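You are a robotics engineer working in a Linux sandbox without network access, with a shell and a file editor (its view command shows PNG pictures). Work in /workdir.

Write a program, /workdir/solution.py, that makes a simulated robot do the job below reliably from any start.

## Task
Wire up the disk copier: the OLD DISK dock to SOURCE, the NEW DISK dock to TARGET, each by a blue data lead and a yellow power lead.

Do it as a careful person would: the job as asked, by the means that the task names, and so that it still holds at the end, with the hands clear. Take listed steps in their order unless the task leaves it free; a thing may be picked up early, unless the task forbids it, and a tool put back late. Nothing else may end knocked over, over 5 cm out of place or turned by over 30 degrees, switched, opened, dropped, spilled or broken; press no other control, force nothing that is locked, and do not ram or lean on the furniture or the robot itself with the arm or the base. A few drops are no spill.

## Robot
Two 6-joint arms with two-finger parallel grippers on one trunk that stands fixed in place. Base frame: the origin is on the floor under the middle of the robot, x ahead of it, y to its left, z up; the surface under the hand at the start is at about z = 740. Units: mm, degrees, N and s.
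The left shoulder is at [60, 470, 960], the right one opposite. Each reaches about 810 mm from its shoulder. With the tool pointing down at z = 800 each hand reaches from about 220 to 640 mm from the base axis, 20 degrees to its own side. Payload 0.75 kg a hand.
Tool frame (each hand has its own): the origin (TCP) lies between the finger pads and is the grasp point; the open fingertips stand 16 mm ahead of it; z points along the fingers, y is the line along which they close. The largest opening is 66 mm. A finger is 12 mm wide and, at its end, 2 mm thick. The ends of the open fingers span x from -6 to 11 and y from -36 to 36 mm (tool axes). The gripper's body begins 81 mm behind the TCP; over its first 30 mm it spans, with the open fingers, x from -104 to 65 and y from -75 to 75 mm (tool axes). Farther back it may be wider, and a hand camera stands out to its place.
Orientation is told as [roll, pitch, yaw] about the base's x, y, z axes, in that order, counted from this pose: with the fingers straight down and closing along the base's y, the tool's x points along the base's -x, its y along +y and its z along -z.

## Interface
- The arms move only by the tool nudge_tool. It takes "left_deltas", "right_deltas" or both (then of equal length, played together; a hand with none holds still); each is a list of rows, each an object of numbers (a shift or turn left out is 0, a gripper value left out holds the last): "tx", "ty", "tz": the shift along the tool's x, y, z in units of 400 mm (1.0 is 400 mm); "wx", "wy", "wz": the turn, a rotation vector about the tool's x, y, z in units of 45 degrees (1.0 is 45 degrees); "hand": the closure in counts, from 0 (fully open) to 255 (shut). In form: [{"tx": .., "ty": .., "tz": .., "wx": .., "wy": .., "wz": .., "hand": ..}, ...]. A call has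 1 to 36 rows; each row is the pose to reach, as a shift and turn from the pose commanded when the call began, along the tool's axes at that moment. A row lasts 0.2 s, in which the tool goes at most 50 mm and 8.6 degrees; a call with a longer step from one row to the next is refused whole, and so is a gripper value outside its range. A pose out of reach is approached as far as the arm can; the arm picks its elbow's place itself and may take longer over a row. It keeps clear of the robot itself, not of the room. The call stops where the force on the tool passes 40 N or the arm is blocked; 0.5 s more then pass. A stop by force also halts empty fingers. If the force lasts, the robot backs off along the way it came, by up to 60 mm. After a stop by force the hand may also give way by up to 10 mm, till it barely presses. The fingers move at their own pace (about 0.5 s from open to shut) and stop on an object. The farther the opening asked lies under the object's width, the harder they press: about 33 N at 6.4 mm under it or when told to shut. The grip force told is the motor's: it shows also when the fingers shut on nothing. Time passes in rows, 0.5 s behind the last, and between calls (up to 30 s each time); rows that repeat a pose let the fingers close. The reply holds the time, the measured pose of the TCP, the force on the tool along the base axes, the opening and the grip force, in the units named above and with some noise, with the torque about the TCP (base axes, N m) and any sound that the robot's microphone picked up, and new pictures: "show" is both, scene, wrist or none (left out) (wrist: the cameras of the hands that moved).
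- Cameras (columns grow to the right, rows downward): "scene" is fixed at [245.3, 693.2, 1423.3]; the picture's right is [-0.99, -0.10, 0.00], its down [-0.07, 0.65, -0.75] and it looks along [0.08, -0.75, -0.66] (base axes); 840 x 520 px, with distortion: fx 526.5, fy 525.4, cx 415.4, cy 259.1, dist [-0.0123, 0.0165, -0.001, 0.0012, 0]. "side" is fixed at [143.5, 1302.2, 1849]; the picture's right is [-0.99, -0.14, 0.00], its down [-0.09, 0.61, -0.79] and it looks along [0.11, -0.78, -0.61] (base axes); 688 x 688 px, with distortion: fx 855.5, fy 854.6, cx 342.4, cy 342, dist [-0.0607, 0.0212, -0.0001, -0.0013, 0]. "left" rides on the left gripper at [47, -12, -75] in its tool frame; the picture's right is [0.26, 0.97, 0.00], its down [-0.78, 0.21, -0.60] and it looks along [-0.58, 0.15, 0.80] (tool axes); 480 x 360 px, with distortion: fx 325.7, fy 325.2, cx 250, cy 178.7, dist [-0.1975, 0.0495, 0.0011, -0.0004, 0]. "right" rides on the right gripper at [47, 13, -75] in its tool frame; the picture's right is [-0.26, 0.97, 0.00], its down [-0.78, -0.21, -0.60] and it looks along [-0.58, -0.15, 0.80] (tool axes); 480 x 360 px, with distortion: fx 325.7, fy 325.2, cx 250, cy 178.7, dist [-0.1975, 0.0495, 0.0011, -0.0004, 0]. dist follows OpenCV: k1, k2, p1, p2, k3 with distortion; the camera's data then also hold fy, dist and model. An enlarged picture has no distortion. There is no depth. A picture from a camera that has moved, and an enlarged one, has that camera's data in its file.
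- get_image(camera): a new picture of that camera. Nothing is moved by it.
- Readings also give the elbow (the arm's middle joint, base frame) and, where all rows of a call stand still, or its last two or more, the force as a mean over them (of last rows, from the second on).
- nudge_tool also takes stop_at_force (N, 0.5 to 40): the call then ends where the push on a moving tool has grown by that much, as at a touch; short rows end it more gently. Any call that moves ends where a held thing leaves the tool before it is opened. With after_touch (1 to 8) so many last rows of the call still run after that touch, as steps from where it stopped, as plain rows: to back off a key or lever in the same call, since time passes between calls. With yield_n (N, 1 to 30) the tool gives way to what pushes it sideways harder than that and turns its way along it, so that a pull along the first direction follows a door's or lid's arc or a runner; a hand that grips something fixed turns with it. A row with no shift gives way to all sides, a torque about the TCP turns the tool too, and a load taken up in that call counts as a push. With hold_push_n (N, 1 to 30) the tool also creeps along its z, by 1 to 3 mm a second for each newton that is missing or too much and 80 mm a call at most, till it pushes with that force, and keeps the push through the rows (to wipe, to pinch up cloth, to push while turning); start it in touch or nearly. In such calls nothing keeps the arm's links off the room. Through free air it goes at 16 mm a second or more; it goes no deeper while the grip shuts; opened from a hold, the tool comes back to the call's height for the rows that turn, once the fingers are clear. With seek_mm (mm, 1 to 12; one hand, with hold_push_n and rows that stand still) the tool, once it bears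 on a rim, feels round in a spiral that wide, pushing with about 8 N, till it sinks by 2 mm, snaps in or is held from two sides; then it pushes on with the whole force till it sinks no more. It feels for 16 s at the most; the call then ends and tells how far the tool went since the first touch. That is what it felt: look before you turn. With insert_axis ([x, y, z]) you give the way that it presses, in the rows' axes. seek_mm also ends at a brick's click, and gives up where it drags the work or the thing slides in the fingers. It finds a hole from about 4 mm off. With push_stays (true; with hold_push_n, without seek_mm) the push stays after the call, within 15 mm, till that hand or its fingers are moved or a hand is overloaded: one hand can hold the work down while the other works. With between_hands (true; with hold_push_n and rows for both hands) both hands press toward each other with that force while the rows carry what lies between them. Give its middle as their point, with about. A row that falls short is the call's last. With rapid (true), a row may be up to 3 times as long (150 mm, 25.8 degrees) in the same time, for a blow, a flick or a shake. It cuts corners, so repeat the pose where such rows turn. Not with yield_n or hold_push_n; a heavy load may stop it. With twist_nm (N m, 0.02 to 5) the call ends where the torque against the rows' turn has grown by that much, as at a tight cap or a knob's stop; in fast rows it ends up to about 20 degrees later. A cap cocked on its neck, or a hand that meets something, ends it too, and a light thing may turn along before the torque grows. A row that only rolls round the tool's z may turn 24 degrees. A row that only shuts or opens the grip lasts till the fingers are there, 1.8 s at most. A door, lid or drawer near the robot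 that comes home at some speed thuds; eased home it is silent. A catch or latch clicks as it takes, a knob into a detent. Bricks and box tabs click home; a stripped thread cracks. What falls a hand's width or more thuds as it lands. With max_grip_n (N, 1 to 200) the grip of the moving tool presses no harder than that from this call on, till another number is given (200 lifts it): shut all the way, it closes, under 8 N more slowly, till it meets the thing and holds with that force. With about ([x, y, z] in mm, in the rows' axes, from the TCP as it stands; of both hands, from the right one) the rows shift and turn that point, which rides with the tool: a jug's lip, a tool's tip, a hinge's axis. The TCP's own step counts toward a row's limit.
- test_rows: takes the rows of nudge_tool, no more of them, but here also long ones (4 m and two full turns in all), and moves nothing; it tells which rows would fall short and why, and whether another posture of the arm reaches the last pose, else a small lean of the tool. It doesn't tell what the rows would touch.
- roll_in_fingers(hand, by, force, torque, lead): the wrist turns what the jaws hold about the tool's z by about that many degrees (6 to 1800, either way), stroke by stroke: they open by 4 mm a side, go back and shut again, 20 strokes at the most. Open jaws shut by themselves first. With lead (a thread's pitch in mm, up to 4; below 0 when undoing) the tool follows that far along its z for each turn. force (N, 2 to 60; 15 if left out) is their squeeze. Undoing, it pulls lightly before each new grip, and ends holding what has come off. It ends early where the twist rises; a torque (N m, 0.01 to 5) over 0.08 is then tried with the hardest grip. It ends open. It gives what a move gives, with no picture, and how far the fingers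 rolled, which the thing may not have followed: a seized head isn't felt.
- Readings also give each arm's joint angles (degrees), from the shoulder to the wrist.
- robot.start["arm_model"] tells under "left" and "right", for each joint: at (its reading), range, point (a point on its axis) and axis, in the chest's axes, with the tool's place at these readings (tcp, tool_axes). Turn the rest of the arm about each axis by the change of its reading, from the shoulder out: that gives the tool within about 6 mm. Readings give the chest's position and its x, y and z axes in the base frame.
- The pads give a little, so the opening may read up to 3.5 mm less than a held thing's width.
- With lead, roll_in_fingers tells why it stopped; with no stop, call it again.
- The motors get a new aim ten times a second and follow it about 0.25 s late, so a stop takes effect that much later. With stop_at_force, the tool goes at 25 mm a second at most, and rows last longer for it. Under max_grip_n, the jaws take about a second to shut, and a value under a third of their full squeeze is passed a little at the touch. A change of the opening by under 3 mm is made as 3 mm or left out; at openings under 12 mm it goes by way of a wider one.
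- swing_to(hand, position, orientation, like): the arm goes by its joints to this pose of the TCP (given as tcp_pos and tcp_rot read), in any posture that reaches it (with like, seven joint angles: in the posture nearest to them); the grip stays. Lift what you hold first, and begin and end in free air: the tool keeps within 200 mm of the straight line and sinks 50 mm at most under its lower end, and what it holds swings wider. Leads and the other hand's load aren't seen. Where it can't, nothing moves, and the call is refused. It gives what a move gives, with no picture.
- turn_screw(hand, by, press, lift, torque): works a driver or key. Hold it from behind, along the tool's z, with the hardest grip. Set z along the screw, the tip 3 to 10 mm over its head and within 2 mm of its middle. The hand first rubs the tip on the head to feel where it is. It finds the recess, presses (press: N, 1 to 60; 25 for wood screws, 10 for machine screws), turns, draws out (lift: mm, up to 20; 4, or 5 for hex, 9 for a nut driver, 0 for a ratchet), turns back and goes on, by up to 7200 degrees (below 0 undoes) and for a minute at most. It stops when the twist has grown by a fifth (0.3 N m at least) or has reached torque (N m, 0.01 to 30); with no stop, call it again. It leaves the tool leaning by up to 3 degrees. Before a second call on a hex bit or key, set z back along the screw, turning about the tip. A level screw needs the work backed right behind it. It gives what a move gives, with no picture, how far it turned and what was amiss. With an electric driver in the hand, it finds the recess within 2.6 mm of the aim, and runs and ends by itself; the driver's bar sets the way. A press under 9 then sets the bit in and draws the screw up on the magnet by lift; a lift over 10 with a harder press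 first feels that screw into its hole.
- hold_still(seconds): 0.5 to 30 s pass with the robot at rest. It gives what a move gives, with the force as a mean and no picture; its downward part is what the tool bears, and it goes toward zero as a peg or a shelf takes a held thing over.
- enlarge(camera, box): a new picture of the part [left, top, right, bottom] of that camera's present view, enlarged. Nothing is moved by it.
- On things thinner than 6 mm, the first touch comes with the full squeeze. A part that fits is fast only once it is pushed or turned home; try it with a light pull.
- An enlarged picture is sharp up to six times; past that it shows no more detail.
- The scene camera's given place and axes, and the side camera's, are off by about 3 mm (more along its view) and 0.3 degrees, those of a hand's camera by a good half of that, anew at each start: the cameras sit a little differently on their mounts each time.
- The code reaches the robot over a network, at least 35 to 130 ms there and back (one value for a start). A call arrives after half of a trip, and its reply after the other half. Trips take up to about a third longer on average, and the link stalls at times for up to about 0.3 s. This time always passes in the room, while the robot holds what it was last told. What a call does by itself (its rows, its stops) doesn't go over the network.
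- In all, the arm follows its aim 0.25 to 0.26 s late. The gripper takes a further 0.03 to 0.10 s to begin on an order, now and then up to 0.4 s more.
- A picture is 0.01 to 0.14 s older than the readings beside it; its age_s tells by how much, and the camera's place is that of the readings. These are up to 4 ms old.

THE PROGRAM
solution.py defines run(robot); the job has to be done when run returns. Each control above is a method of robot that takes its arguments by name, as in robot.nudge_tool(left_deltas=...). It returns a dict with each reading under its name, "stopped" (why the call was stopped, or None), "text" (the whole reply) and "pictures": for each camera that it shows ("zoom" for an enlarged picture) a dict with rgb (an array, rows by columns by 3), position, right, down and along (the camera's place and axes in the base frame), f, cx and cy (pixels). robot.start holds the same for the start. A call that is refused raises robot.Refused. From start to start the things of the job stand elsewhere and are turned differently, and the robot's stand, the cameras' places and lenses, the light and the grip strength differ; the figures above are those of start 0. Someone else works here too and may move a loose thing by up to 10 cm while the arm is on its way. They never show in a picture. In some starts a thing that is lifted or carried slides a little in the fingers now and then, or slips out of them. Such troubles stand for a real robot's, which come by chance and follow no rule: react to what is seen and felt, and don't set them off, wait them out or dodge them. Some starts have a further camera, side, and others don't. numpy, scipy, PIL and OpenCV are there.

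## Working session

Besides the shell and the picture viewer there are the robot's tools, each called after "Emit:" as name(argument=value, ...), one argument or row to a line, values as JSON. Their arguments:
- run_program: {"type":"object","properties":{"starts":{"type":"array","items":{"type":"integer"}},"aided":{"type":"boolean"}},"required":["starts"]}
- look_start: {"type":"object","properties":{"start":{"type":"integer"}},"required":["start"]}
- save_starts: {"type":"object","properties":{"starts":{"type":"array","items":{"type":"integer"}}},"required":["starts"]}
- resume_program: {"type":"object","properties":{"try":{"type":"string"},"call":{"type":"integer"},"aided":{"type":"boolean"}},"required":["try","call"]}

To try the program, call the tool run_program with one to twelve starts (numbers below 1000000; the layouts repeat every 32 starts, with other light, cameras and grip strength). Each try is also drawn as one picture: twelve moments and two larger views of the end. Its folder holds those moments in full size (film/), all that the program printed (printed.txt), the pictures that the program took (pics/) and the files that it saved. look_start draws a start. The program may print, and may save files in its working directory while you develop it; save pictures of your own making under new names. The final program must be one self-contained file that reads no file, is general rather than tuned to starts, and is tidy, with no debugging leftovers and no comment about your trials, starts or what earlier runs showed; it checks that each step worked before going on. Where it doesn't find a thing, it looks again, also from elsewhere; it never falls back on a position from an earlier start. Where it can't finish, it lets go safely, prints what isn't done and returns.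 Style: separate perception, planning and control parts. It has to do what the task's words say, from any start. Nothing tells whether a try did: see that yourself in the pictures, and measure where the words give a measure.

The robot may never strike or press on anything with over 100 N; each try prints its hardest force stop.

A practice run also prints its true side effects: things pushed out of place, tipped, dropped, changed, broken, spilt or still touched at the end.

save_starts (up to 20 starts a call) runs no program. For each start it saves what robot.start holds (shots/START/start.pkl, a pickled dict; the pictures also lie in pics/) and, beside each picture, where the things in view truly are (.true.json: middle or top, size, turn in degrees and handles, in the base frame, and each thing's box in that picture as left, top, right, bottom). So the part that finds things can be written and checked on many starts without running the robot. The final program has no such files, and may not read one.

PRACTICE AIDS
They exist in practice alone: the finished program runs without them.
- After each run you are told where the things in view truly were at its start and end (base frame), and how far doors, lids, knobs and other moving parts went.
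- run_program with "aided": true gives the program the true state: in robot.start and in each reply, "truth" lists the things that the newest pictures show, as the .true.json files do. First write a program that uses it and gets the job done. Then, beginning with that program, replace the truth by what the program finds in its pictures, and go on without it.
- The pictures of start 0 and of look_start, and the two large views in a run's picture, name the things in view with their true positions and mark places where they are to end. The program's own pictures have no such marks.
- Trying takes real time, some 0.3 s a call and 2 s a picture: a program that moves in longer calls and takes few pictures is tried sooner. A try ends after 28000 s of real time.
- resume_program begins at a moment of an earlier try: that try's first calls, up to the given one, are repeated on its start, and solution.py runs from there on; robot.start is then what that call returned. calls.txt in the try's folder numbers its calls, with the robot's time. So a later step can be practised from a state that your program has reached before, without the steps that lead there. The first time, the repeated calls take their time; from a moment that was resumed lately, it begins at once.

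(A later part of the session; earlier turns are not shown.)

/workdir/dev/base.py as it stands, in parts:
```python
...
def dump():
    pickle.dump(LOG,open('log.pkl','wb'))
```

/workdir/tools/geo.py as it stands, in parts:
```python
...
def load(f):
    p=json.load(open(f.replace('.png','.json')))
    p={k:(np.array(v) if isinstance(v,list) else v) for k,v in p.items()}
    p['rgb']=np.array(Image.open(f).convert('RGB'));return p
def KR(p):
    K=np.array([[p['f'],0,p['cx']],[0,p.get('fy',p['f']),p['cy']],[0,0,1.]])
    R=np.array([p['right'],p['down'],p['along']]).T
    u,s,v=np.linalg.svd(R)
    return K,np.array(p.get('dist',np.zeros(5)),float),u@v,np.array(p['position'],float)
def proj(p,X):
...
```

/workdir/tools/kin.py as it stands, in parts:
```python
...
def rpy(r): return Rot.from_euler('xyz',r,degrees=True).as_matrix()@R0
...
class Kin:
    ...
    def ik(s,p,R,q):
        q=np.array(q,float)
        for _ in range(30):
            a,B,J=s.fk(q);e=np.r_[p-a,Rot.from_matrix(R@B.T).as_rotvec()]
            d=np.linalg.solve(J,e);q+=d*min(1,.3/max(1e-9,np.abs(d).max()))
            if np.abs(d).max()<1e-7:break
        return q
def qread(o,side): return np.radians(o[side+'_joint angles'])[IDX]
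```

View /workdir/view/a.png

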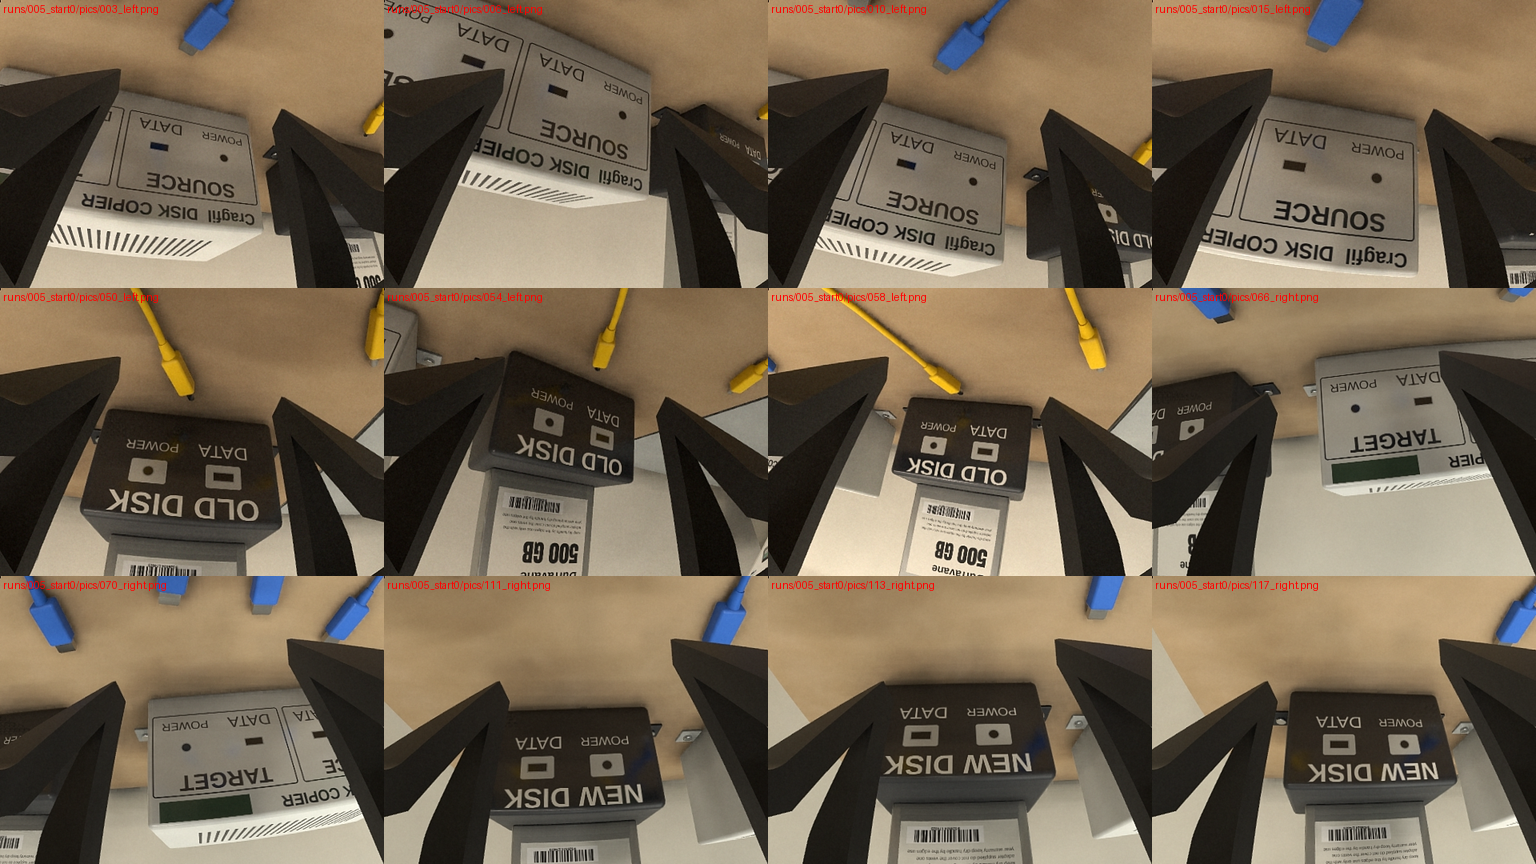

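```bash
cd /workdir; cat > dev/face0.py <<'EOF'
import numpy as np, cv2
from scipy.spatial.transform import Rotation as Rot
def rv(w): return cv2.Rodrigues(np.asarray(w,float))[0]
def logR(R): return Rot.from_matrix(R).as_rotvec()
def arc(cx,cy,rx,ry,a,b,n=14):
    t=np.radians(np.linspace(a,b,n))
    e=0.9
    return list(zip(cx+rx*np.sign(np.cos(t))*np.abs(np.cos(t))**e,cy+ry*np.sign(np.sin(t))*np.abs(np.sin(t))**e))
GL={
'A':[[(0,-.05),(.5,1.03),(1,-.05)],[(.17,.3),(.83,.3)]],
'C':[arc(.52,.5,.52,.51,32,328,24)],
'D':[[(0,0),(0,1)]+arc(.4,.5,.6,.5,90,-90)+[(0,0)]],
'E':[[(1,0),(0,0),(0,1),(.97,1)],[(0,.52),(.9,.52)]],
'G':[arc(.52,.5,.52,.51,34,315,24)+[(1,.16),(1,.44),(.6,.44)]],
'I':[[(.5,0),(.5,1)]],
'K':[[(0,0),(0,1)],[(0,.35),(.9,1)],[(.3,.56),(1,0)]],
'L':[[(0,1),(0,0),(1,0)]],
'N':[[(0,0),(0,1),(1,0),(1,1)]],
'O':[arc(.5,.5,.5,.51,0,360,30)],
'P':[[(0,0),(0,1)]+arc(.55,.71,.45,.29,90,-90)+[(0,.42)]],
'R':[[(0,0),(0,1)]+arc(.55,.72,.4,.28,90,-90)+[(0,.44)],[(.52,.44),(1,-.03)]],
'S':[arc(.5,.76,.46,.25,20,255)+arc(.5,.25,.5,.26,75,-165)],
'T':[[(0,1),(1,1)],[(.5,1),(.5,0)]],
'U':[[(0,1)]+arc(.5,.35,.5,.36,180,360)+[(1,1)]],
'W':[[(0,1.03),(.25,0),(.5,1),(.75,0),(1,1.03)]]}
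ADV=dict(A=.69,C=.722,D=.722,E=.667,G=.778,I=.278,K=.722,L=.611,N=.722,O=.778,P=.667,R=.722,S=.667,T=.611,U=.722,W=.944)
def spans(w,a,b,st):
    e=np.cumsum([0]+[ADV[c] for c in w]);g=[.0 if c in 'ATWK' else .055 for c in w]
    l=e[:-1]+g;r=e[1:]-g;k=(b-a)/(r[-1]-l[0])
    return [[a+(x-l[0])*k+st/2,a+(y-l[0])*k-st/2] for x,y in zip(l,r)]
W={'DATA':dict(t='DATA',v=[26.6,35.4],s=1.2,x=spans('DATA',-16.7,17.7,1.2)),
'POWER':dict(t='POWER',v=[27.7,33.9],s=.9,x=spans('POWER',-17.9,18.2,.9)),
'SOURCE':dict(t='SOURCE',v=[73.8,82.8],s=2.1,x=spans('SOURCE',-86.2,-20.8,2.1)),
'TARGET':dict(t='TARGET',v=[73.8,82.8],s=2.1,x=spans('TARGET',20.7,86.8,2.1)),
'OLD':dict(t='OLDDISK',v=[66.3,77.7],s=2.7,x=spans('OLD',-47.3,-6,2.7)+spans('DISK',1.3,48,2.7)),
'NEW':dict(t='NEWDISK',v=[66.3,77.7],s=2.7,x=spans('NEW',-48.5,-2.5,2.7)+spans('DISK',3.3,50,2.7))}
G=dict(f=[2.3,104.6,20.5,87.6],pl=[12,8.5],h=[6.6,2.9],r=[3.3])
S=8
def draw(name,W=W,G=G):
    half=110 if name=='copier' else 60
    bg,ink=(200,40) if name=='copier' else (40,200)
    im=np.full((80*S,2*half*S),bg,np.uint8)
    def px(p): return np.round((np.array(p,float)*[1,-1]+[half,92])*S*16-8).astype(np.int32)
    def line(p,w,c): 
        p=np.array(p,float)
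        for a,b in zip(p[:-1],p[1:]):
            d=b-a;n=np.hypot(*d)
            if n<1e-6: continue
            d/=n;m=np.array([-d[1],d[0]])*(w/2-.5/S);e=d*(w/2-.5/S)*(1 if abs(d).max()>.999 else .3)
            cv2.fillConvexPoly(im,px([a-e+m,b+e+m,b+e-m,a-e-m]),c,cv2.LINE_AA,4)
    def word(k,u):
        w=W[k]
        for c,(a,b) in zip(w['t'],w['x']):
            for p in GL[c]: line(np.array(p)*[b-a,w['v'][1]-w['v'][0]]+[a+u,w['v'][0]],w['s'],ink)
    def box(u,a,b,c): a-=.5/S;b-=.5/S;cv2.fillConvexPoly(im,px([(u-a,50-b),(u+a,50-b),(u+a,50+b),(u-a,50+b)]),c,cv2.LINE_AA,4)
    def sock(kind,u):
        if name!='copier': box(u,*G['pl'],170)
        if kind=='DATA': box(u,*G['h'],30)
        else: cv2.circle(im,tuple(px((u,50))),int((G['r'][0]*S-.5)*16),30,-1,cv2.LINE_AA,4)
        word(kind,u)
    if name=='copier':
        a,b,c,d=G['f']
        for s in (-1,1):
            r=2
            line([(s*x,y) for x,y in [(a+r,c),(b-r,c),(b,c+r),(b,d-r),(b-r,d),(a+r,d),(a,d-r),(a,c+r),(a+r,c)]],.7,ink)
            sock('DATA',28*s);sock('POWER',80*s)
        word('SOURCE',0);word('TARGET',0)
    else:
        s=-1 if name=='OLD' else 1
        sock('DATA',25*s);sock('POWER',-25*s);word(name,0)
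    return im.astype(np.float32),half
class View:
    def __init__(s,p):
        s.rgb=p['rgb'];s.K=np.array([[p['f'],0,p['cx']],[0,p.get('fy',p['f']),p['cy']],[0,0,1.]])
        s.d=np.array(p.get('dist',np.zeros(5)),float)
        u,_,v=np.linalg.svd(np.array([p['right'],p['down'],p['along']]).T);s.R=u@v;s.t=np.array(p['position'],float)
        s.g=s.rgb.astype(np.float32).mean(2);s.h,s.w=s.g.shape
        a,b=np.meshgrid(np.arange(s.w),np.arange(s.h))
        s.n=cv2.undistortPointsIter(np.stack([a,b],-1).reshape(-1,1,2).astype(np.float32),s.K,s.d,None,None,(1,12,0)).reshape(s.h,s.w,2)
    def px(s,c):
        d=s.d;z=np.maximum(c[...,2],1e-3);x=c[...,0]/z;y=c[...,1]/z;r=np.minimum(x*x+y*y,2);k=1+d[0]*r+d[1]*r*r
        u=x*k+2*d[2]*x*y+d[3]*(r+2*x*x);v=y*k+d[2]*(r+2*y*y)+2*d[3]*x*y
        return np.stack([s.K[0,0]*u+s.K[0,2],s.K[1,1]*v+s.K[1,2]],-1)
# panel frame: X=u right, Y=v up, Z=out of face ; pose (R,t): camera = R@X+t
RP=np.array([[0,0,-1.],[-1,0,0],[0,1,0]])
def rectify(V,R,t,U,Vr,s):
    a,b=np.meshgrid(np.arange(U[0],U[1],1/s)+.5/s,np.arange(Vr[1],Vr[0],-1/s)-.5/s)
    m=V.px(a[...,None]*R[:,0]+b[...,None]*R[:,1]+t).astype(np.float32)
    return cv2.remap(V.g,m[...,0],m[...,1],cv2.INTER_CUBIC,borderValue=np.nan)
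def hp(x,s1,s2):
    x=np.nan_to_num(x,nan=np.nanmean(x) if np.isfinite(x).any() else 0)
    a=cv2.GaussianBlur(x,(0,0),s1)-cv2.GaussianBlur(x,(0,0),s2)
    return a/np.sqrt(cv2.GaussianBlur(a*a,(0,0),6)+25)
def acquire(V,T,half,part=None):
    t=cv2.resize(T,None,fx=1/S,fy=1/S,interpolation=cv2.INTER_AREA);t=hp(t,1.2,4);best=(-1,)
    for X in np.arange(440,600,10):
        for roll in (-5,0,5):
            Rw=RP@rv([0,0,np.radians(roll)]);o=np.array([X,V.t[1],740])
            R=V.R.T@Rw;tt=V.R.T@(o-V.t)
            im=hp(rectify(V,R,tt,(-330,330),(-30,130),1),1,4)
            m=cv2.matchTemplate(im,t,cv2.TM_CCORR)/(t*t).sum()
            _,sc,_,(i,j)=cv2.minMaxLoc(m)
            if sc>best[0]: best=(sc,R,tt+R@[i-330+half,130-j-92,0])
    return best
def render(V,T,half,R,t):
    H=np.linalg.inv(np.c_[R[:,0],R[:,1],t]);q=V.n@H[:,:2].T.astype(np.float32)+H[:,2].astype(np.float32)
    uv=q[...,:2]/q[...,2:]
    z=(R@[0,50,0]+t);k=np.linalg.norm(z)/V.K[0,0]*S
    cv_=np.sqrt(max(.05,1-(R[:,1]@z/np.linalg.norm(z))**2))
    Tb=cv2.GaussianBlur(T,(0,0),.75*k,sigmaY=.75*k/cv_)
    im=cv2.remap(Tb,(uv[...,0]+half)*S-.5,(92-uv[...,1])*S-.5,cv2.INTER_LINEAR,borderValue=np.nan)
    im[q[...,2]<=0]=np.nan
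    return im,uv,S/k
def match(V,T,half,R,t,rad):
    im,uv,sc=render(V,T,half,R,t)
    n=int(np.clip(5*sc,7,40));gy,gx=np.gradient(im);out=[]
    for y in range(n,V.h-n,n):
        for x in range(n,V.w-n,n):
            sl=np.s_[y-n:y+n,x-n:x+n];p=im[sl]
            if not np.isfinite(gx[sl]+gy[sl]).all() or p.std()<12: continue
            y0,x0=max(0,y-n-rad),max(0,x-n-rad)
            m=cv2.matchTemplate(V.g[y0:y+n+rad,x0:x+n+rad],p,cv2.TM_CCOEFF_NORMED)
            yy,xx=np.indices(m.shape);yy+=y0-y+n;xx+=x0-x+n
            k=np.argmax(m-.02*np.hypot(xx,yy)/rad)
            if m.flat[k]<.6: continue
            d=np.array([xx.flat[k],yy.flat[k]],float)
            A=np.c_[gx[sl].ravel(),gy[sl].ravel(),p.ravel(),np.ones(p.size)]
            N=A.T@A;Ni=np.linalg.inv(N+np.diag([1,1,0,0])*(.01*(N[0,0]+N[1,1])))
            for it in range(3):
                w=cv2.getRectSubPix(V.g,(2*n,2*n),(x-.5+d[0],y-.5+d[1])).ravel()
                c=Ni@(A.T@w)
                if c[2]<.05: break
                d-=np.clip(c[:2]/c[2],-1,1)
            cc=np.corrcoef(w,p.ravel())[0,1]
            if cc<.7: continue
            e=gx[sl]**2+gy[sl]**2;yy,xx=np.indices(e.shape)
            cy,cx=int((e*yy).sum()/e.sum())+y-n,int((e*xx).sum()/e.sum())+x-n
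            I=N[:2,:2]/np.linalg.eigvalsh(N[:2,:2])[1]
            ev,U=np.linalg.eigh(I);ev[ev<.08]=0
            out.append((uv[cy,cx],np.array([cx,cy])+d,(U*np.sqrt(ev)).T*min(1,np.sqrt(.05/(1-cc*cc))),cc))
    return out
def solve(V,M,R,t,c):
    X=np.array([np.r_[m[0],0] for m in M]);P=np.array([m[1] for m in M]);Wt=np.array([m[2] for m in M])
    def res(R,t): return np.einsum('nij,nj->ni',Wt,V.px(X@R.T+t)-P)
    def upd(x): Q=rv(x[3:]/100);return Q@R,t+x[:3]
    for it in range(8):
        r=res(R,t);J=np.stack([(res(*upd(e*1e-3))-r)/1e-3 for e in np.eye(6)],-1)
        w=1/(1+(r**2).sum(1)/c**2)
        Jw=(J*w[:,None,None]).reshape(-1,6);H=Jw.T@J.reshape(-1,6)
        R,t=upd(-np.linalg.solve(H+np.eye(6)*1e-3,Jw.T@r.ravel()))
    e=np.linalg.norm(res(R,t),axis=1)
    return R,t,e
def track(V,T,half,R,t,rads=(8,5,3,2)):
    for rad in rads:
        M=match(V,T,half,R,t,rad)
        if len(M)<6: return None
        R,t,e=solve(V,M,R,t,rad/5)
    return R,t,e,M
EOF
cat > dev/an1.py <<'EOF'
import sys,pickle,time;sys.path[:0]=['tools','dev']
from face0 import *
import os
if os.path.exists('dev/face_fit.pkl'):
    a,b=pickle.load(open('dev/face_fit.pkl','rb'));W.update(a);G.update(b)
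TT={k:draw(k) for k in ('copier','OLD','NEW')}
res=[];old=pickle.load(open('dev/track1.pkl','rb')) if os.path.exists('dev/track1.pkl') else []
old={(r[0],r[1]):r for r in old}
for run in sys.argv[1:]:
    L=pickle.load(open(f'runs/{run}/log.pkl','rb'))
    for i,(tag,s,p,R,o) in enumerate(L):
        if s is None or s not in o.get('pictures',{}): continue
        V=View(o['pictures'][s]);name='copier' if abs(V.t[1])<140 else 'OLD' if V.t[1]>0 else 'NEW'
        t0=time.time()
        if (run,i) in old and old[run,i][2]==name: sc=0;r=track(V,*TT[name],*old[run,i][3:5],rads=(2,2))
        else: sc,R,t=acquire(V,*TT[name]);r=track(V,*TT[name],R,t)
        if r is None: print(run,i,name,sc,'fail');continue
        R,t,e,M=r
        if (e<.5).sum()<15 or i%10==0: print(run,i,name,'%.2f'%sc,len(e),(e<.5).sum(),'%.2f'%np.median(e),'%.1fs'%(time.time()-t0))
        if (e<.5).sum()>=15: res.append((run,i,name,R,t,e,M))
pickle.dump(res,open('dev/track1.pkl','wb'))
EOF
time python3 dev/an1.py 005_start0 005_start6
```

```text
005_start0 10 copier 0.31 203 179 0.28 0.9s
005_start0 20 copier 0.32 236 183 0.30 0.9s
005_start0 30 copier 0.32 196 145 0.34 0.9s
005_start0 40 OLD 0.67 220 164 0.30 0.8s
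005_start0 44 copier 0.12139924615621567 fail
005_start0 46 copier 0.14 13 11 0.15 0.7s
005_start0 60 copier 0.36 219 159 0.32 0.9s
005_start0 90 NEW 0.80 230 156 0.36 0.7s
005_start6 10 copier 0.28 164 118 0.35 0.7s
005_start6 20 copier 0.26 188 126 0.37 0.7s
005_start6 30 copier 0.25 195 134 0.32 0.8s
005_start6 40 OLD 0.78 202 141 0.29 0.7s
005_start6 44 copier 0.14 11 8 0.17 0.8s
005_start6 60 copier 0.36 287 195 0.34 1.0s
005_start6 90 NEW 0.82 225 150 0.38 0.8s/workdir/dev/face0.py:107: RuntimeWarning: divide by zero encountered in divide
  uv=q[...,:2]/q[...,2:]

real	1m56.445s
user	1m46.737s
sys	0m14.415s
```

```bash
cd /workdir; cat > dev/an2.py <<'EOF'
import sys,pickle,time,os,warnings;sys.path[:0]=['tools','dev'];warnings.simplefilter('ignore')
from face0 import *
from scipy.optimize import least_squares
if os.path.exists('dev/face_fit.pkl'):
    a,b=pickle.load(open('dev/face_fit.pkl','rb'));W.update(a);G.update(b)
res=pickle.load(open('dev/track1.pkl','rb'));Ls={}
Vs=[]
for r in res:
    if r[0] not in Ls: Ls[r[0]]=pickle.load(open(f'runs/{r[0]}/log.pkl','rb'))
    tag,s,p,R,o=Ls[r[0]][r[1]]
    if not tag.startswith('step'): Vs.append((View(o['pictures'][s]),r))
asp={}
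for name in ('copier','dock'):
    E=[];ks=np.array([.98,1,1.02])
    for k in ks:
        c=0
        for V,r in Vs:
            if (r[2]=='copier')!=(name=='copier'):continue
            M=[(np.array([m[0][0],50+(m[0][1]-50)*k]),)+m[1:] for m in r[6]]
            R,t,e=solve(V,M,r[3],r[4],.5);c+=np.log(1+e*e/.25).sum()
        E.append(c)
    a=np.polyfit(ks,E,2);asp[name]=-a[1]/2/a[0];print(name,E,asp[name])
avg={}
for name in ('copier','OLD','NEW'):
    T,half=draw(name);T4=cv2.GaussianBlur(cv2.resize(T,None,fx=.5,fy=.5,interpolation=cv2.INTER_AREA),(0,0),1.5);st=[]
    k=asp['copier' if name=='copier' else 'dock']
    for V,r in Vs:
        if r[2]!=name: continue
        M=[(np.array([m[0][0],50+(m[0][1]-50)*k]),)+m[1:] for m in r[6]]
        R,t,e=solve(V,M,r[3],r[4],.5)
        im=rectify(V,R,t,(-half,half),(12,92),4);ok=np.isfinite(im);im=np.nan_to_num(im)
        B=lambda x:cv2.GaussianBlur(x,(0,0),20)
        mi,mt=B(im),B(T4);vi=B(im*im)-mi*mi;vt=B(T4*T4)-mt*mt;c=(B(im*T4)-mi*mt)/np.sqrt(vi*vt+100)
        g=(im-mi)*np.sqrt((vt+10)/(vi+1))+mt;g[(c<.7)|~ok]=np.nan;st.append(g)
    avg[name]=np.nanmedian(st,0)
def fit(get,set_,names,box):
    x0=np.array(get(),float)
    def f(x):
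        set_(x);o=[]
        for n,(a,b,c,d) in zip(names,box):
            T,half=draw(n,W,G);T4=cv2.GaussianBlur(cv2.resize(T,None,fx=.5,fy=.5,interpolation=cv2.INTER_AREA),(0,0),1.5)
            sl=np.s_[max(0,int((92-d)*4)):int((92-c)*4),max(0,int((a+half)*4)):int((b+half)*4)]
            y=avg[n][sl];t=T4[sl];ok=np.isfinite(y)
            A=np.c_[t[ok],np.ones(ok.sum())];o.append(y[ok]-A@np.linalg.lstsq(A,y[ok],rcond=None)[0])
        return np.concatenate(o)
    x=x0.copy()
    for it in range(4):
        r=f(x);J=np.stack([(f(x+e*.125)-f(x-e*.125))/.25 for e in np.eye(len(x))],1)
        x-=np.clip(np.linalg.solve(J.T@J+np.eye(len(x))*2000,J.T@r),-.6,.6)
    set_(x)
where={'DATA':[('copier',-28),('copier',28),('OLD',-25),('NEW',25)],'POWER':[('copier',-80),('copier',80),('OLD',25),('NEW',-25)],'SOURCE':[('copier',0)],'TARGET':[('copier',0)],'OLD':[('OLD',0)],'NEW':[('NEW',0)]}
for k,w in W.items():
    def get(): return np.r_[w['v'],w['s'],np.ravel(w['x'])]
    def set_(x): w['v']=list(x[:2]);w['s']=x[2];w['x']=x[3:].reshape(-1,2).tolist()
    fit(get,set_,[n for n,u in where[k]],[(w['x'][0][0]+u-3,w['x'][-1][1]+u+3,w['v'][0]-2.5,w['v'][1]+2.5) for n,u in where[k]])
    print(k,np.round(get(),2).tolist())
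def gf(keys,names,box):
    n=np.cumsum([0]+[len(G[k]) for k in keys])
    def set_(x):
        for k,a,b in zip(keys,n,n[1:]): G[k]=list(x[a:b])
    fit(lambda:np.concatenate([G[k] for k in keys]),set_,names,box)
gf(['f'],['copier'],[(-107,107,17,90)]);gf(['pl','h','r'],['OLD','NEW','copier'],[(-41,41,39,61)]*2+[(-90,90,43,57)])
print({k:np.round(v,2) for k,v in G.items()})
pickle.dump((W,G),open('dev/face_fit.pkl','wb'))
def ov(n):
    T=cv2.resize(draw(n)[0],None,fx=.5,fy=.5,interpolation=cv2.INTER_AREA);a=np.nan_to_num(avg[n],nan=120)
    return np.clip(np.stack([T,a,a],-1),0,255).astype(np.uint8)
cv2.imwrite('view/a.png',cv2.resize(np.vstack([np.pad(ov('copier'),((0,0),(40,40),(0,0))),np.hstack([ov('OLD'),ov('NEW')])]),None,fx=1.5,fy=1.5))
EOF
time python3 dev/an2.py; python3 dev/an1.py 005_start0 005_start6 2>&1 | head -8;  python3 dev/an2.py
```

```text
copier [np.float64(3724.5141476237545), np.float64(3761.4218769150643), np.float64(4674.370737926181)] 0.9891573973423133
dock [np.float64(3812.419348594619), np.float64(3438.5518382695122), np.float64(3535.73578439414)] 1.0058737439490324
DATA [26.74, 35.28, 1.41, -16.14, -9.07, -7.01, 1.02, 1.72, 8.11, 8.96, 17.01]
POWER [27.83, 33.97, 1.21, -17.51, -13.25, -11.35, -5.54, -4.14, 4.23, 5.98, 9.93, 12.43, 17.31]
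SOURCE [73.53, 82.53, 1.79, -85.18, -78.04, -74.78, -66.2, -62.48, -55.38, -51.06, -43.61, -40.38, -32.16, -28.84, -22.25]
TARGET [73.27, 82.76, 1.9, 21.75, 29.38, 30.83, 39.87, 43.63, 51.61, 55.0, 64.1, 68.23, 75.23, 78.19, 85.67]
OLD [66.45, 77.83, 2.68, -46.06, -34.8, -29.78, -22.18, -17.45, -7.88, 2.72, 12.25, 16.89, 17.55, 22.21, 31.6, 36.34, 45.95]
NEW [66.56, 77.67, 2.52, -46.22, -37.29, -31.98, -23.83, -20.44, -4.44, 4.9, 14.1, 18.7, 19.36, 23.84, 32.82, 37.3, 46.8]
{'f': array([  2.47, 104.89,  20.75,  87.  ]), 'pl': array([12.08,  8.54]), 'h': array([6.71, 2.88]), 'r': array([3.32])}
005_start0 10 copier 0.00 208 208 0.15 0.2s
005_start0 20 copier 0.00 240 235 0.19 0.2s
005_start0 30 copier 0.00 199 194 0.18 0.2s
005_start0 40 OLD 0.00 224 212 0.19 0.2s
005_start0 44 copier 0.12665818631649017 fail
005_start0 46 copier 0.14 13 9 0.24 0.6s
005_start0 60 copier 0.00 225 208 0.18 0.2s
005_start0 90 NEW 0.00 225 202 0.22 0.2s
copier [np.float64(2665.7121295388047), np.float64(1622.893490692054), np.float64(2407.5596521716475)] 1.0014126108043184
dock [np.float64(2236.491681100092), np.float64(1608.9466425791306), np.float64(1768.1943738929615)] 1.0059519777654466
DATA [26.66, 35.23, 1.39, -16.17, -9.1, -7.05, 1.02, 1.65, 8.12, 8.92, 16.99]
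POWER [27.76, 33.95, 1.12, -17.56, -13.29, -11.42, -5.61, -4.2, 4.17, 5.95, 9.95, 12.41, 17.29]
SOURCE [73.58, 82.59, 1.79, -85.21, -78.06, -74.82, -66.24, -62.52, -55.44, -51.12, -43.68, -40.46, -32.24, -28.93, -22.38]
TARGET [73.28, 82.78, 1.89, 21.62, 29.33, 30.71, 39.8, 43.56, 51.56, 54.94, 64.05, 68.2, 75.21, 78.18, 85.69]
OLD [66.53, 77.9, 2.66, -46.1, -34.83, -29.82, -22.2, -17.49, -7.92, 2.7, 12.23, 16.88, 17.54, 22.18, 31.56, 36.33, 45.96]
NEW [66.67, 77.77, 2.5, -46.09, -37.24, -31.96, -23.78, -20.46, -4.48, 4.87, 14.06, 18.63, 19.29, 23.73, 32.73, 37.23, 46.56]
{'f': array([  2.48, 105.11,  20.59,  86.99]), 'pl': array([12.09,  8.53]), 'h': array([6.71, 2.89]), 'r': array([3.33])}
real	0m17.225s
user	0m17.774s
sys	0m0.980s
```

View /workdir/view/a.png

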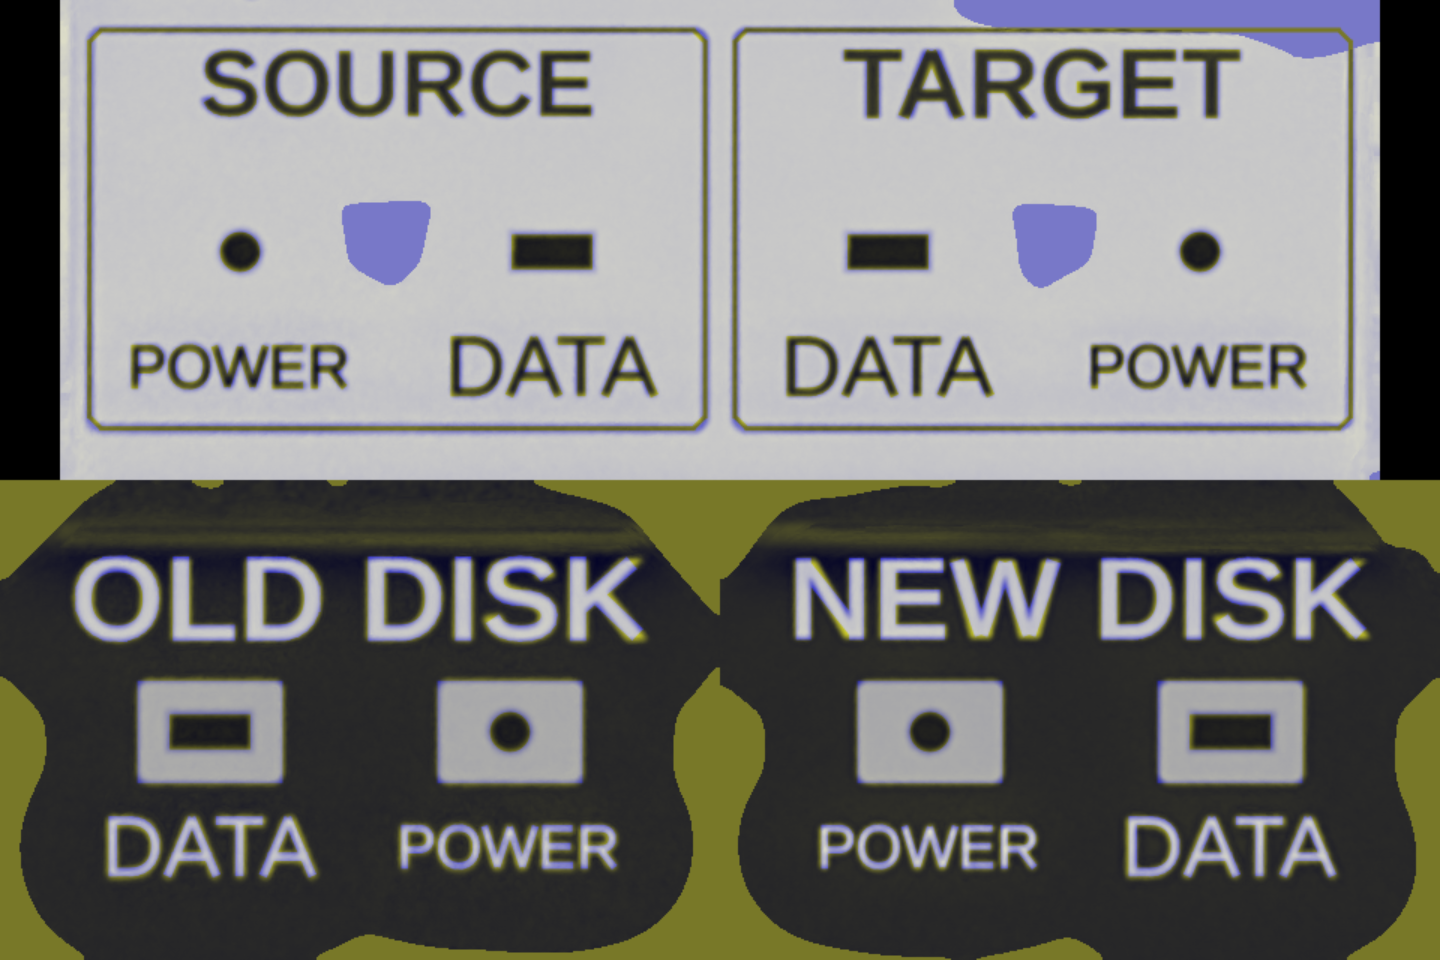

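```bash
cd /workdir; python3 dev/an1.py 005_start0 005_start6 >/dev/null 2>&1; cat > dev/an3.py <<'EOF'
import sys,pickle,time,os,warnings;sys.path[:0]=['tools','dev'];warnings.simplefilter('ignore')
from face0 import *
from kin import *
np.set_printoptions(precision=2,suppress=True,linewidth=200)
res=pickle.load(open('dev/track1.pkl','rb'))
for run in ('005_start0','005_start6'):
    L=pickle.load(open(f'runs/{run}/log.pkl','rb'));st=L[0][4]
    D=[]
    for r in res:
        if r[0]!=run: continue
        tag,s,p,R,o=L[r[1]];V=View(o['pictures'][s]);K=Kin(st,s)
        pr=np.array(o[s+'_tcp_pos']);Rr=rpy(o[s+'_tcp_rot']);q=K.ik(pr,Rr,qread(o,s));qc=K.ik(p,R,q)
        Rm=Rr.T@V.R;tm=Rr.T@(V.t-pr)
        Rpc=r[3].T;tpc=-r[3].T@r[4]
        Rt=RP@Rpc@Rm.T;pt=RP@tpc-Rt@tm
        D.append((tag,s,r[2],q,qc,pr,Rr,pt,Rt,K))
    org={}
    for n in ('copier','OLD','NEW'):
        org[n]=np.mean([d[5]-d[7] for d in D if d[2]==n],0);print(n,org[n]);org[n][2]=740
    for tag,s,n,q,qc,pr,Rr,pt,Rt,K in D:
        qt=K.ik(pt+org[n],Rt,q)
        if run[-1]=='0' and s=='left' or (tag=='rand' and n=='copier' and s=='left'): print(tag,s[0],n[0],'dp',pt+org[n]-pr,'dw',np.degrees(logR(Rt@Rr.T)),'qt-q',np.degrees(qt-q),'q',np.degrees(q)[3:5].round())
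    pickle.dump(D,open(f'dev/D_{run}.pkl','wb'))
EOF
python3 dev/an3.py
```

```text
copier [510.45  -6.19 741.57]
OLD [512.52 238.58 742.93]
NEW [ 504.98 -251.53  746.13]
l l c dp [-0.84  0.83 -1.02] dw [ 1.58 -1.32 -2.29] qt-q [ 0.61 -0.09  0.69 -1.87 -0.27 -1.08] q [-19.  62.]
rand l c dp [-0.61  1.06 -0.44] dw [ 1.54 -0.93 -2.12] qt-q [ 0.5  -0.08  0.54 -1.59 -0.04 -1.3 ] q [-17.  74.]
rand l c dp [-1.38 -0.53 -0.65] dw [ 1.69 -1.04 -2.25] qt-q [ 0.58  0.18  0.15 -1.64  0.29 -1.04] q [-32.  47.]
rand l c dp [-1.71  0.3  -0.31] dw [ 1.67 -0.98 -2.31] qt-q [ 0.55 -0.48  1.54 -1.74 -0.78 -1.05] q [-33.  72.]
rand l c dp [-1.43  1.4  -1.36] dw [ 1.47 -1.23 -2.42] qt-q [ 0.59 -0.16  0.84 -1.98 -0.39 -0.87] q [-14.  55.]
rand l c dp [-2.22 -0.71 -0.61] dw [ 1.76 -1.09 -2.44] qt-q [ 0.62 -0.07  0.91 -2.05 -0.31 -0.72] q [-46.  54.]
rand l c dp [-1.01  0.34 -0.72] dw [ 1.57 -0.94 -2.32] qt-q [ 0.53  0.08  0.24 -1.57  0.14 -1.26] q [-19.  58.]
rand l c dp [-2.46 -1.46 -1.08] dw [ 1.71 -1.28 -2.26] qt-q [ 0.74  0.28  0.33 -2.05  0.27 -0.5 ] q [-49.  45.]
rand l c dp [-1.18 -0.28 -0.35] dw [ 1.7  -0.85 -2.3 ] qt-q [ 0.55  0.14  0.15 -1.56  0.28 -1.19] q [-28.  53.]
rand l c dp [-3.45  0.55 -2.52] dw [ 1.54 -1.75 -2.64] qt-q [ 0.7  -0.    1.08 -4.6  -0.43  1.72] q [-41.  23.]
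ctr l c dp [-1.76  0.36 -0.64] dw [ 1.72 -0.92 -2.36] qt-q [ 0.52 -0.05  0.54 -1.67  0.01 -1.12] q [-28.  49.]
step0 l c dp [-1.83  0.52 -0.65] dw [ 1.71 -0.85 -2.38] qt-q [ 0.49 -0.08  0.59 -1.58 -0.03 -1.23] q [-27.  49.]
step0 l c dp [-1.82  0.05 -0.68] dw [ 1.76 -0.92 -2.3 ] qt-q [ 0.55  0.02  0.42 -1.68  0.1  -1.09] q [-27.  50.]
step0 l c dp [-1.91  0.18 -0.96] dw [ 1.74 -0.97 -2.34] qt-q [ 0.56 -0.02  0.57 -1.77 -0.06 -1.02] q [-27.  50.]
step0 l c dp [-1.73  0.39 -0.52] dw [ 1.74 -0.95 -2.32] qt-q [ 0.53 -0.08  0.58 -1.73 -0.02 -1.07] q [-27.  50.]
step0 l c dp [-1.65  0.03 -0.67] dw [ 1.73 -0.91 -2.31] qt-q [ 0.54  0.02  0.41 -1.68  0.08 -1.09] q [-27.  50.]
step0 l c dp [-1.85  0.26 -0.56] dw [ 1.73 -0.83 -2.35] qt-q [ 0.52 -0.02  0.46 -1.58  0.1  -1.2 ] q [-27.  49.]
step0 l c dp [-1.65  0.23 -0.55] dw [ 1.69 -0.82 -2.42] qt-q [ 0.5  -0.02  0.46 -1.56  0.04 -1.27] q [-27.  49.]
step0 l c dp [-1.86  0.07 -0.76] dw [ 1.67 -0.89 -2.36] qt-q [ 0.56  0.01  0.47 -1.67  0.03 -1.06] q [-27.  49.]
step0 l c dp [-1.85  0.49 -0.51] dw [ 1.68 -0.83 -2.48] qt-q [ 0.49 -0.1   0.61 -1.56 -0.05 -1.31] q [-27.  49.]
step1 l c dp [-1.75  0.56 -0.62] dw [ 1.71 -0.87 -2.43] qt-q [ 0.5  -0.08  0.59 -1.64 -0.03 -1.21] q [-27.  49.]
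step1 l c dp [-1.67  0.29 -0.63] dw [ 1.68 -0.88 -2.38] qt-q [ 0.52 -0.03  0.51 -1.67  0.   -1.1 ] q [-27.  49.]
step1 l c dp [-1.82  0.04 -0.72] dw [ 1.7  -0.84 -2.39] qt-q [ 0.54  0.02  0.41 -1.63  0.09 -1.13] q [-28.  48.]
step1 l c dp [-1.95  0.09 -0.74] dw [ 1.72 -0.92 -2.36] qt-q [ 0.58 -0.    0.5  -1.77  0.04 -0.96] q [-28.  48.]
step1 l c dp [-1.97  0.38 -0.68] dw [ 1.76 -0.91 -2.28] qt-q [ 0.57 -0.03  0.53 -1.76  0.08 -0.95] q [-27.  49.]
step1 l c dp [-1.75  0.37 -0.79] dw [ 1.75 -0.96 -2.28] qt-q [ 0.55 -0.01  0.53 -1.77  0.03 -0.97] q [-27.  49.]
step1 l c dp [-1.76  0.18 -0.46] dw [ 1.73 -0.83 -2.39] qt-q [ 0.51 -0.03  0.45 -1.52  0.07 -1.31] q [-27.  50.]
step1 l c dp [-1.64  0.23 -0.68] dw [ 1.71 -0.91 -2.31] qt-q [ 0.52 -0.02  0.49 -1.64  0.02 -1.14] q [-27.  51.]
step1 l c dp [-1.61  0.54 -0.7 ] dw [ 1.69 -0.78 -2.46] qt-q [ 0.45 -0.05  0.53 -1.47 -0.01 -1.4 ] q [-27.  50.]
step2 l c dp [-1.66  0.34 -0.55] dw [ 1.69 -0.89 -2.34] qt-q [ 0.52 -0.04  0.51 -1.65  0.03 -1.12] q [-27.  50.]
step2 l c dp [-1.81  0.43 -0.75] dw [ 1.71 -0.89 -2.32] qt-q [ 0.53 -0.04  0.55 -1.66  0.01 -1.09] q [-27.  50.]
step2 l c dp [-1.76  0.15 -0.89] dw [ 1.71 -0.9  -2.29] qt-q [ 0.55  0.03  0.45 -1.66  0.05 -1.06] q [-27.  51.]
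step2 l c dp [-1.63  0.21 -0.78] dw [ 1.73 -0.91 -2.32] qt-q [ 0.54  0.02  0.45 -1.67  0.06 -1.11] q [-27.  51.]
step2 l c dp [-1.73  0.36 -0.57] dw [ 1.71 -0.93 -2.34] qt-q [ 0.52 -0.05  0.54 -1.67  0.   -1.12] q [-27.  50.]
step2 l c dp [-1.82  0.44 -0.57] dw [ 1.71 -0.91 -2.38] qt-q [ 0.51 -0.08  0.59 -1.64 -0.03 -1.18] q [-27.  50.]
step2 l c dp [-1.73  0.25 -0.51] dw [ 1.71 -0.97 -2.3 ] qt-q [ 0.54 -0.05  0.52 -1.72  0.02 -1.05] q [-27.  49.]
step2 l c dp [-1.86  0.22 -0.64] dw [ 1.72 -0.91 -2.3 ] qt-q [ 0.54 -0.02  0.48 -1.66  0.06 -1.08] q [-27.  49.]
step2 l c dp [-1.72  0.33 -0.57] dw [ 1.73 -0.8  -2.38] qt-q [ 0.49 -0.02  0.44 -1.48  0.09 -1.33] q [-27.  49.]
rand l O dp [-0.75  0.72 -2.95] dw [ 1.58 -1.76 -2.98] qt-q [ 0.45  0.26  0.98 -7.88 -1.44  4.61] q [-25.  15.]
rand l O dp [ 0.35  0.63 -2.11] dw [ 1.59 -1.3  -2.78] qt-q [ 0.56  0.19  0.62 -3.36 -0.84  0.41] q [-19.  33.]
rand l O dp [-0.55  0.01 -2.82] dw [ 1.56 -1.52 -2.69] qt-q [ 0.8   0.4   0.81 -5.45 -0.67  2.86] q [-36.  25.]
rand l O dp [ 0.22 -0.99 -3.06] dw [ 1.67 -1.51 -2.66] qt-q [ 0.89  0.69  0.58 -4.46 -0.23  1.99] q [-44.  33.]
rand l O dp [-0.16 -1.05 -4.31] dw [ 1.61 -2.   -2.9 ] qt-q [ 0.86  1.06  0.87 -8.42  0.55  5.86] q [-70.  24.]
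rand l O dp [-1.15  0.67 -4.84] dw [ 1.45 -1.86 -3.25] qt-q [ -0.     1.1    1.06 -10.69   2.49   6.9 ] q [-133.   11.]
rand l O dp [ 2.05 -0.73 -1.6 ] dw [ 1.57 -0.99 -2.54] qt-q [ 0.54  0.56 -0.05 -2.34 -0.02 -0.42] q [-30.  47.]
l l O dp [-0.01  0.74 -1.72] dw [ 1.76 -1.44 -2.54] qt-q [ 0.78  0.04  0.75 -2.87 -0.63  0.01] q [-19.  44.]
copier [505.69 -11.88 741.56]
OLD [504.87 232.25 742.72]
NEW [ 507.76 -252.52  745.02]
rand l c dp [ 0.61  2.03 -1.09] dw [ 2.94  0.22 -1.53] qt-q [ 0.29  1.84 -3.13 -1.16  3.44 -2.08] q [-17.  75.]
rand l c dp [ 1.68  1.34 -0.86] dw [ 3.19 -0.34 -1.47] qt-q [ 0.28  1.08 -1.76 -0.6   2.79 -2.39] q [-32.  47.]
rand l c dp [0.7  2.04 0.25] dw [ 3.05 -0.04 -1.23] qt-q [ 0.26  1.3  -2.2  -1.01  2.63 -2.51] q [-33.  72.]
rand l c dp [-0.17  1.72 -2.15] dw [ 2.98 -0.01 -1.76] qt-q [ 0.45  1.21 -1.82 -1.32  2.83 -1.45] q [-15.  55.]
rand l c dp [1.48 1.04 0.6 ] dw [ 3.21 -0.73 -1.23] qt-q [ 0.36  0.91 -1.31 -0.98  2.27 -2.26] q [-46.  54.]
rand l c dp [ 0.62  2.01 -1.21] dw [ 3.08  0.14 -1.64] qt-q [ 0.3   1.3  -2.19 -0.96  3.15 -2.  ] q [-19.  58.]
rand l c dp [2.84 0.06 0.89] dw [ 3.14 -0.75 -1.07] qt-q [ 0.24  1.02 -1.85 -0.02  2.68 -2.96] q [-48.  45.]
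rand l c dp [ 1.04  1.42 -0.46] dw [ 3.19  0.08 -1.39] qt-q [ 0.31  1.25 -2.2  -0.64  3.19 -2.28] q [-28.  53.]
rand l c dp [ 0.4   1.27 -3.58] dw [ 3.14 -1.36 -1.63] qt-q [ 0.68  0.85 -0.69 -2.3   2.1  -0.49] q [-40.  23.]
```

```bash
cd /workdir
cat > dev/an4.py <<'EOF'
import sys,pickle,time,os,warnings;sys.path[:0]=['tools','dev'];warnings.simplefilter('ignore')
from face0 import *
a,b=pickle.load(open('dev/face_fit.pkl','rb'));W.update(a);G.update(b)
TT={k:draw(k) for k in ('copier','OLD','NEW')}
def acq(V,T,half):
    t=cv2.resize(T,None,fx=1/S,fy=1/S,interpolation=cv2.INTER_AREA);t=hp(t,2,5);best=(-1,)
    for X in np.arange(440,600,3):
            Rw=RP;o=np.array([X,0,740])
            R=V.R.T@Rw;tt=V.R.T@(o-V.t)
            im=hp(rectify(V,R,tt,(-450,450),(6,98),1),1,5)
            m=cv2.matchTemplate(im,t,cv2.TM_CCORR)/(t*t).sum()
            _,sc,_,(i,j)=cv2.minMaxLoc(m)
            if sc>best[0]: best=(round(sc,2),int(X),450-i-half,98-j-92)
    return best
for i in range(32):
    s=pickle.load(open(f'shots/{i}/start.pkl','rb'))
    c=min(('scene','side'),key=lambda c:(s['pictures'][c]['position'][0]-500)/np.linalg.norm(s['pictures'][c]['position']-[500,0,790])**2)
    V=View(s['pictures'][c])
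    print(i,c,[acq(V,*TT[n]) for n in ('OLD','copier','NEW')])
EOF
python3 dev/an4.py
```

```text
0 scene [(0.91, 509, 235, 1), (0.56, 509, -9, 2), (0.74, 512, 230, -6)]
1 scene [(0.79, 509, -257, 5), (0.61, 509, -10, 3), (0.93, 512, -252, -1)]
2 scene [(0.88, 467, 323, 1), (0.74, 461, 85, 6), (0.9, 464, -168, 2)]
3 scene [(0.75, 506, -256, -4), (0.54, 503, -16, 1), (0.89, 506, -256, -4)]
4 scene [(0.9, 515, 249, -4), (0.76, 509, -12, 2), (0.86, 515, -250, -2)]
5 scene [(0.87, 512, 227, -4), (0.77, 509, -21, -2), (0.91, 512, -260, -5)]
6 scene [(0.92, 524, 245, -5), (0.81, 515, -9, 1), (0.85, 518, -253, -4)]
7 scene [(0.76, 515, -145, -6), (0.65, 512, 94, 0), (0.93, 515, -144, -6)]
8 side [(0.75, 461, -258, 3), (0.68, 461, -13, 4), (0.92, 464, -253, -4)]
9 scene [(0.9, 521, 231, -5), (0.79, 518, -8, -1), (0.87, 518, -249, -1)]
10 scene [(0.12, 593, -68, -4), (0.1, 563, 142, 6), (0.11, 548, -95, 6)]
11 side [(0.89, 512, 231, -6), (0.72, 509, -10, -1), (0.82, 509, -257, -3)]
12 scene [(0.93, 512, 234, -4), (0.73, 509, -6, 2), (0.86, 509, -250, 1)]
13 scene [(0.13, 572, 84, 5), (0.09, 557, 300, 6), (0.12, 560, 159, 6)]
14 scene [(0.79, 512, -251, -4), (0.73, 509, -14, -1), (0.96, 512, -251, -4)]
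15 side [(0.93, 512, 232, 1), (0.74, 512, -15, 1), (0.9, 512, -263, 1)]
16 side [(0.91, 515, 281, -4), (0.78, 509, 43, 5), (0.73, 512, -209, 0)]
17 scene [(0.91, 518, 226, -3), (0.56, 518, -17, 2), (0.72, 521, -266, 2)]
18 scene [(0.76, 515, -248, -6), (0.7, 512, -12, 0), (0.92, 515, -248, -6)]
19 scene [(0.93, 512, 227, -4), (0.67, 512, -18, -2), (0.8, 512, -263, 1)]
20 side [(0.17, 554, -338, 4), (0.09, 551, -283, 6), (0.16, 554, -336, -2)]
21 side [(0.91, 509, 233, 2), (0.74, 509, -13, 1), (0.71, 512, 229, -4)]
22 side [(0.89, 509, 236, 5), (0.77, 512, -14, 1), (0.7, 515, 229, -4)]
23 scene [(0.74, 512, -255, 6), (0.61, 515, -4, 1), (0.91, 515, -249, -2)]
24 scene [(0.5, 464, -200, -2), (0.26, 464, 43, 3), (0.58, 464, -200, -1)]
25 scene [(0.81, 464, 234, 1), (0.49, 464, -10, 3), (0.69, 464, 234, 1)]
26 scene [(0.85, 509, 234, 4), (0.5, 512, -20, -6), (0.69, 509, 234, 3)]
27 side [(0.94, 509, 238, 4), (0.7, 512, -12, -1), (0.83, 512, -258, -1)]
28 scene [(0.89, 518, 254, -1), (0.78, 512, -7, 3), (0.93, 512, -252, 2)]
29 scene [(0.84, 515, 337, 0), (0.75, 512, 96, 4), (0.9, 515, -152, 3)]
30 scene [(0.9, 515, 230, 5), (0.74, 515, -16, 6), (0.86, 524, -284, 0)]
31 side [(0.31, 512, 233, 6), (0.22, 572, 217, 6), (0.31, 575, 145, 6)]
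```

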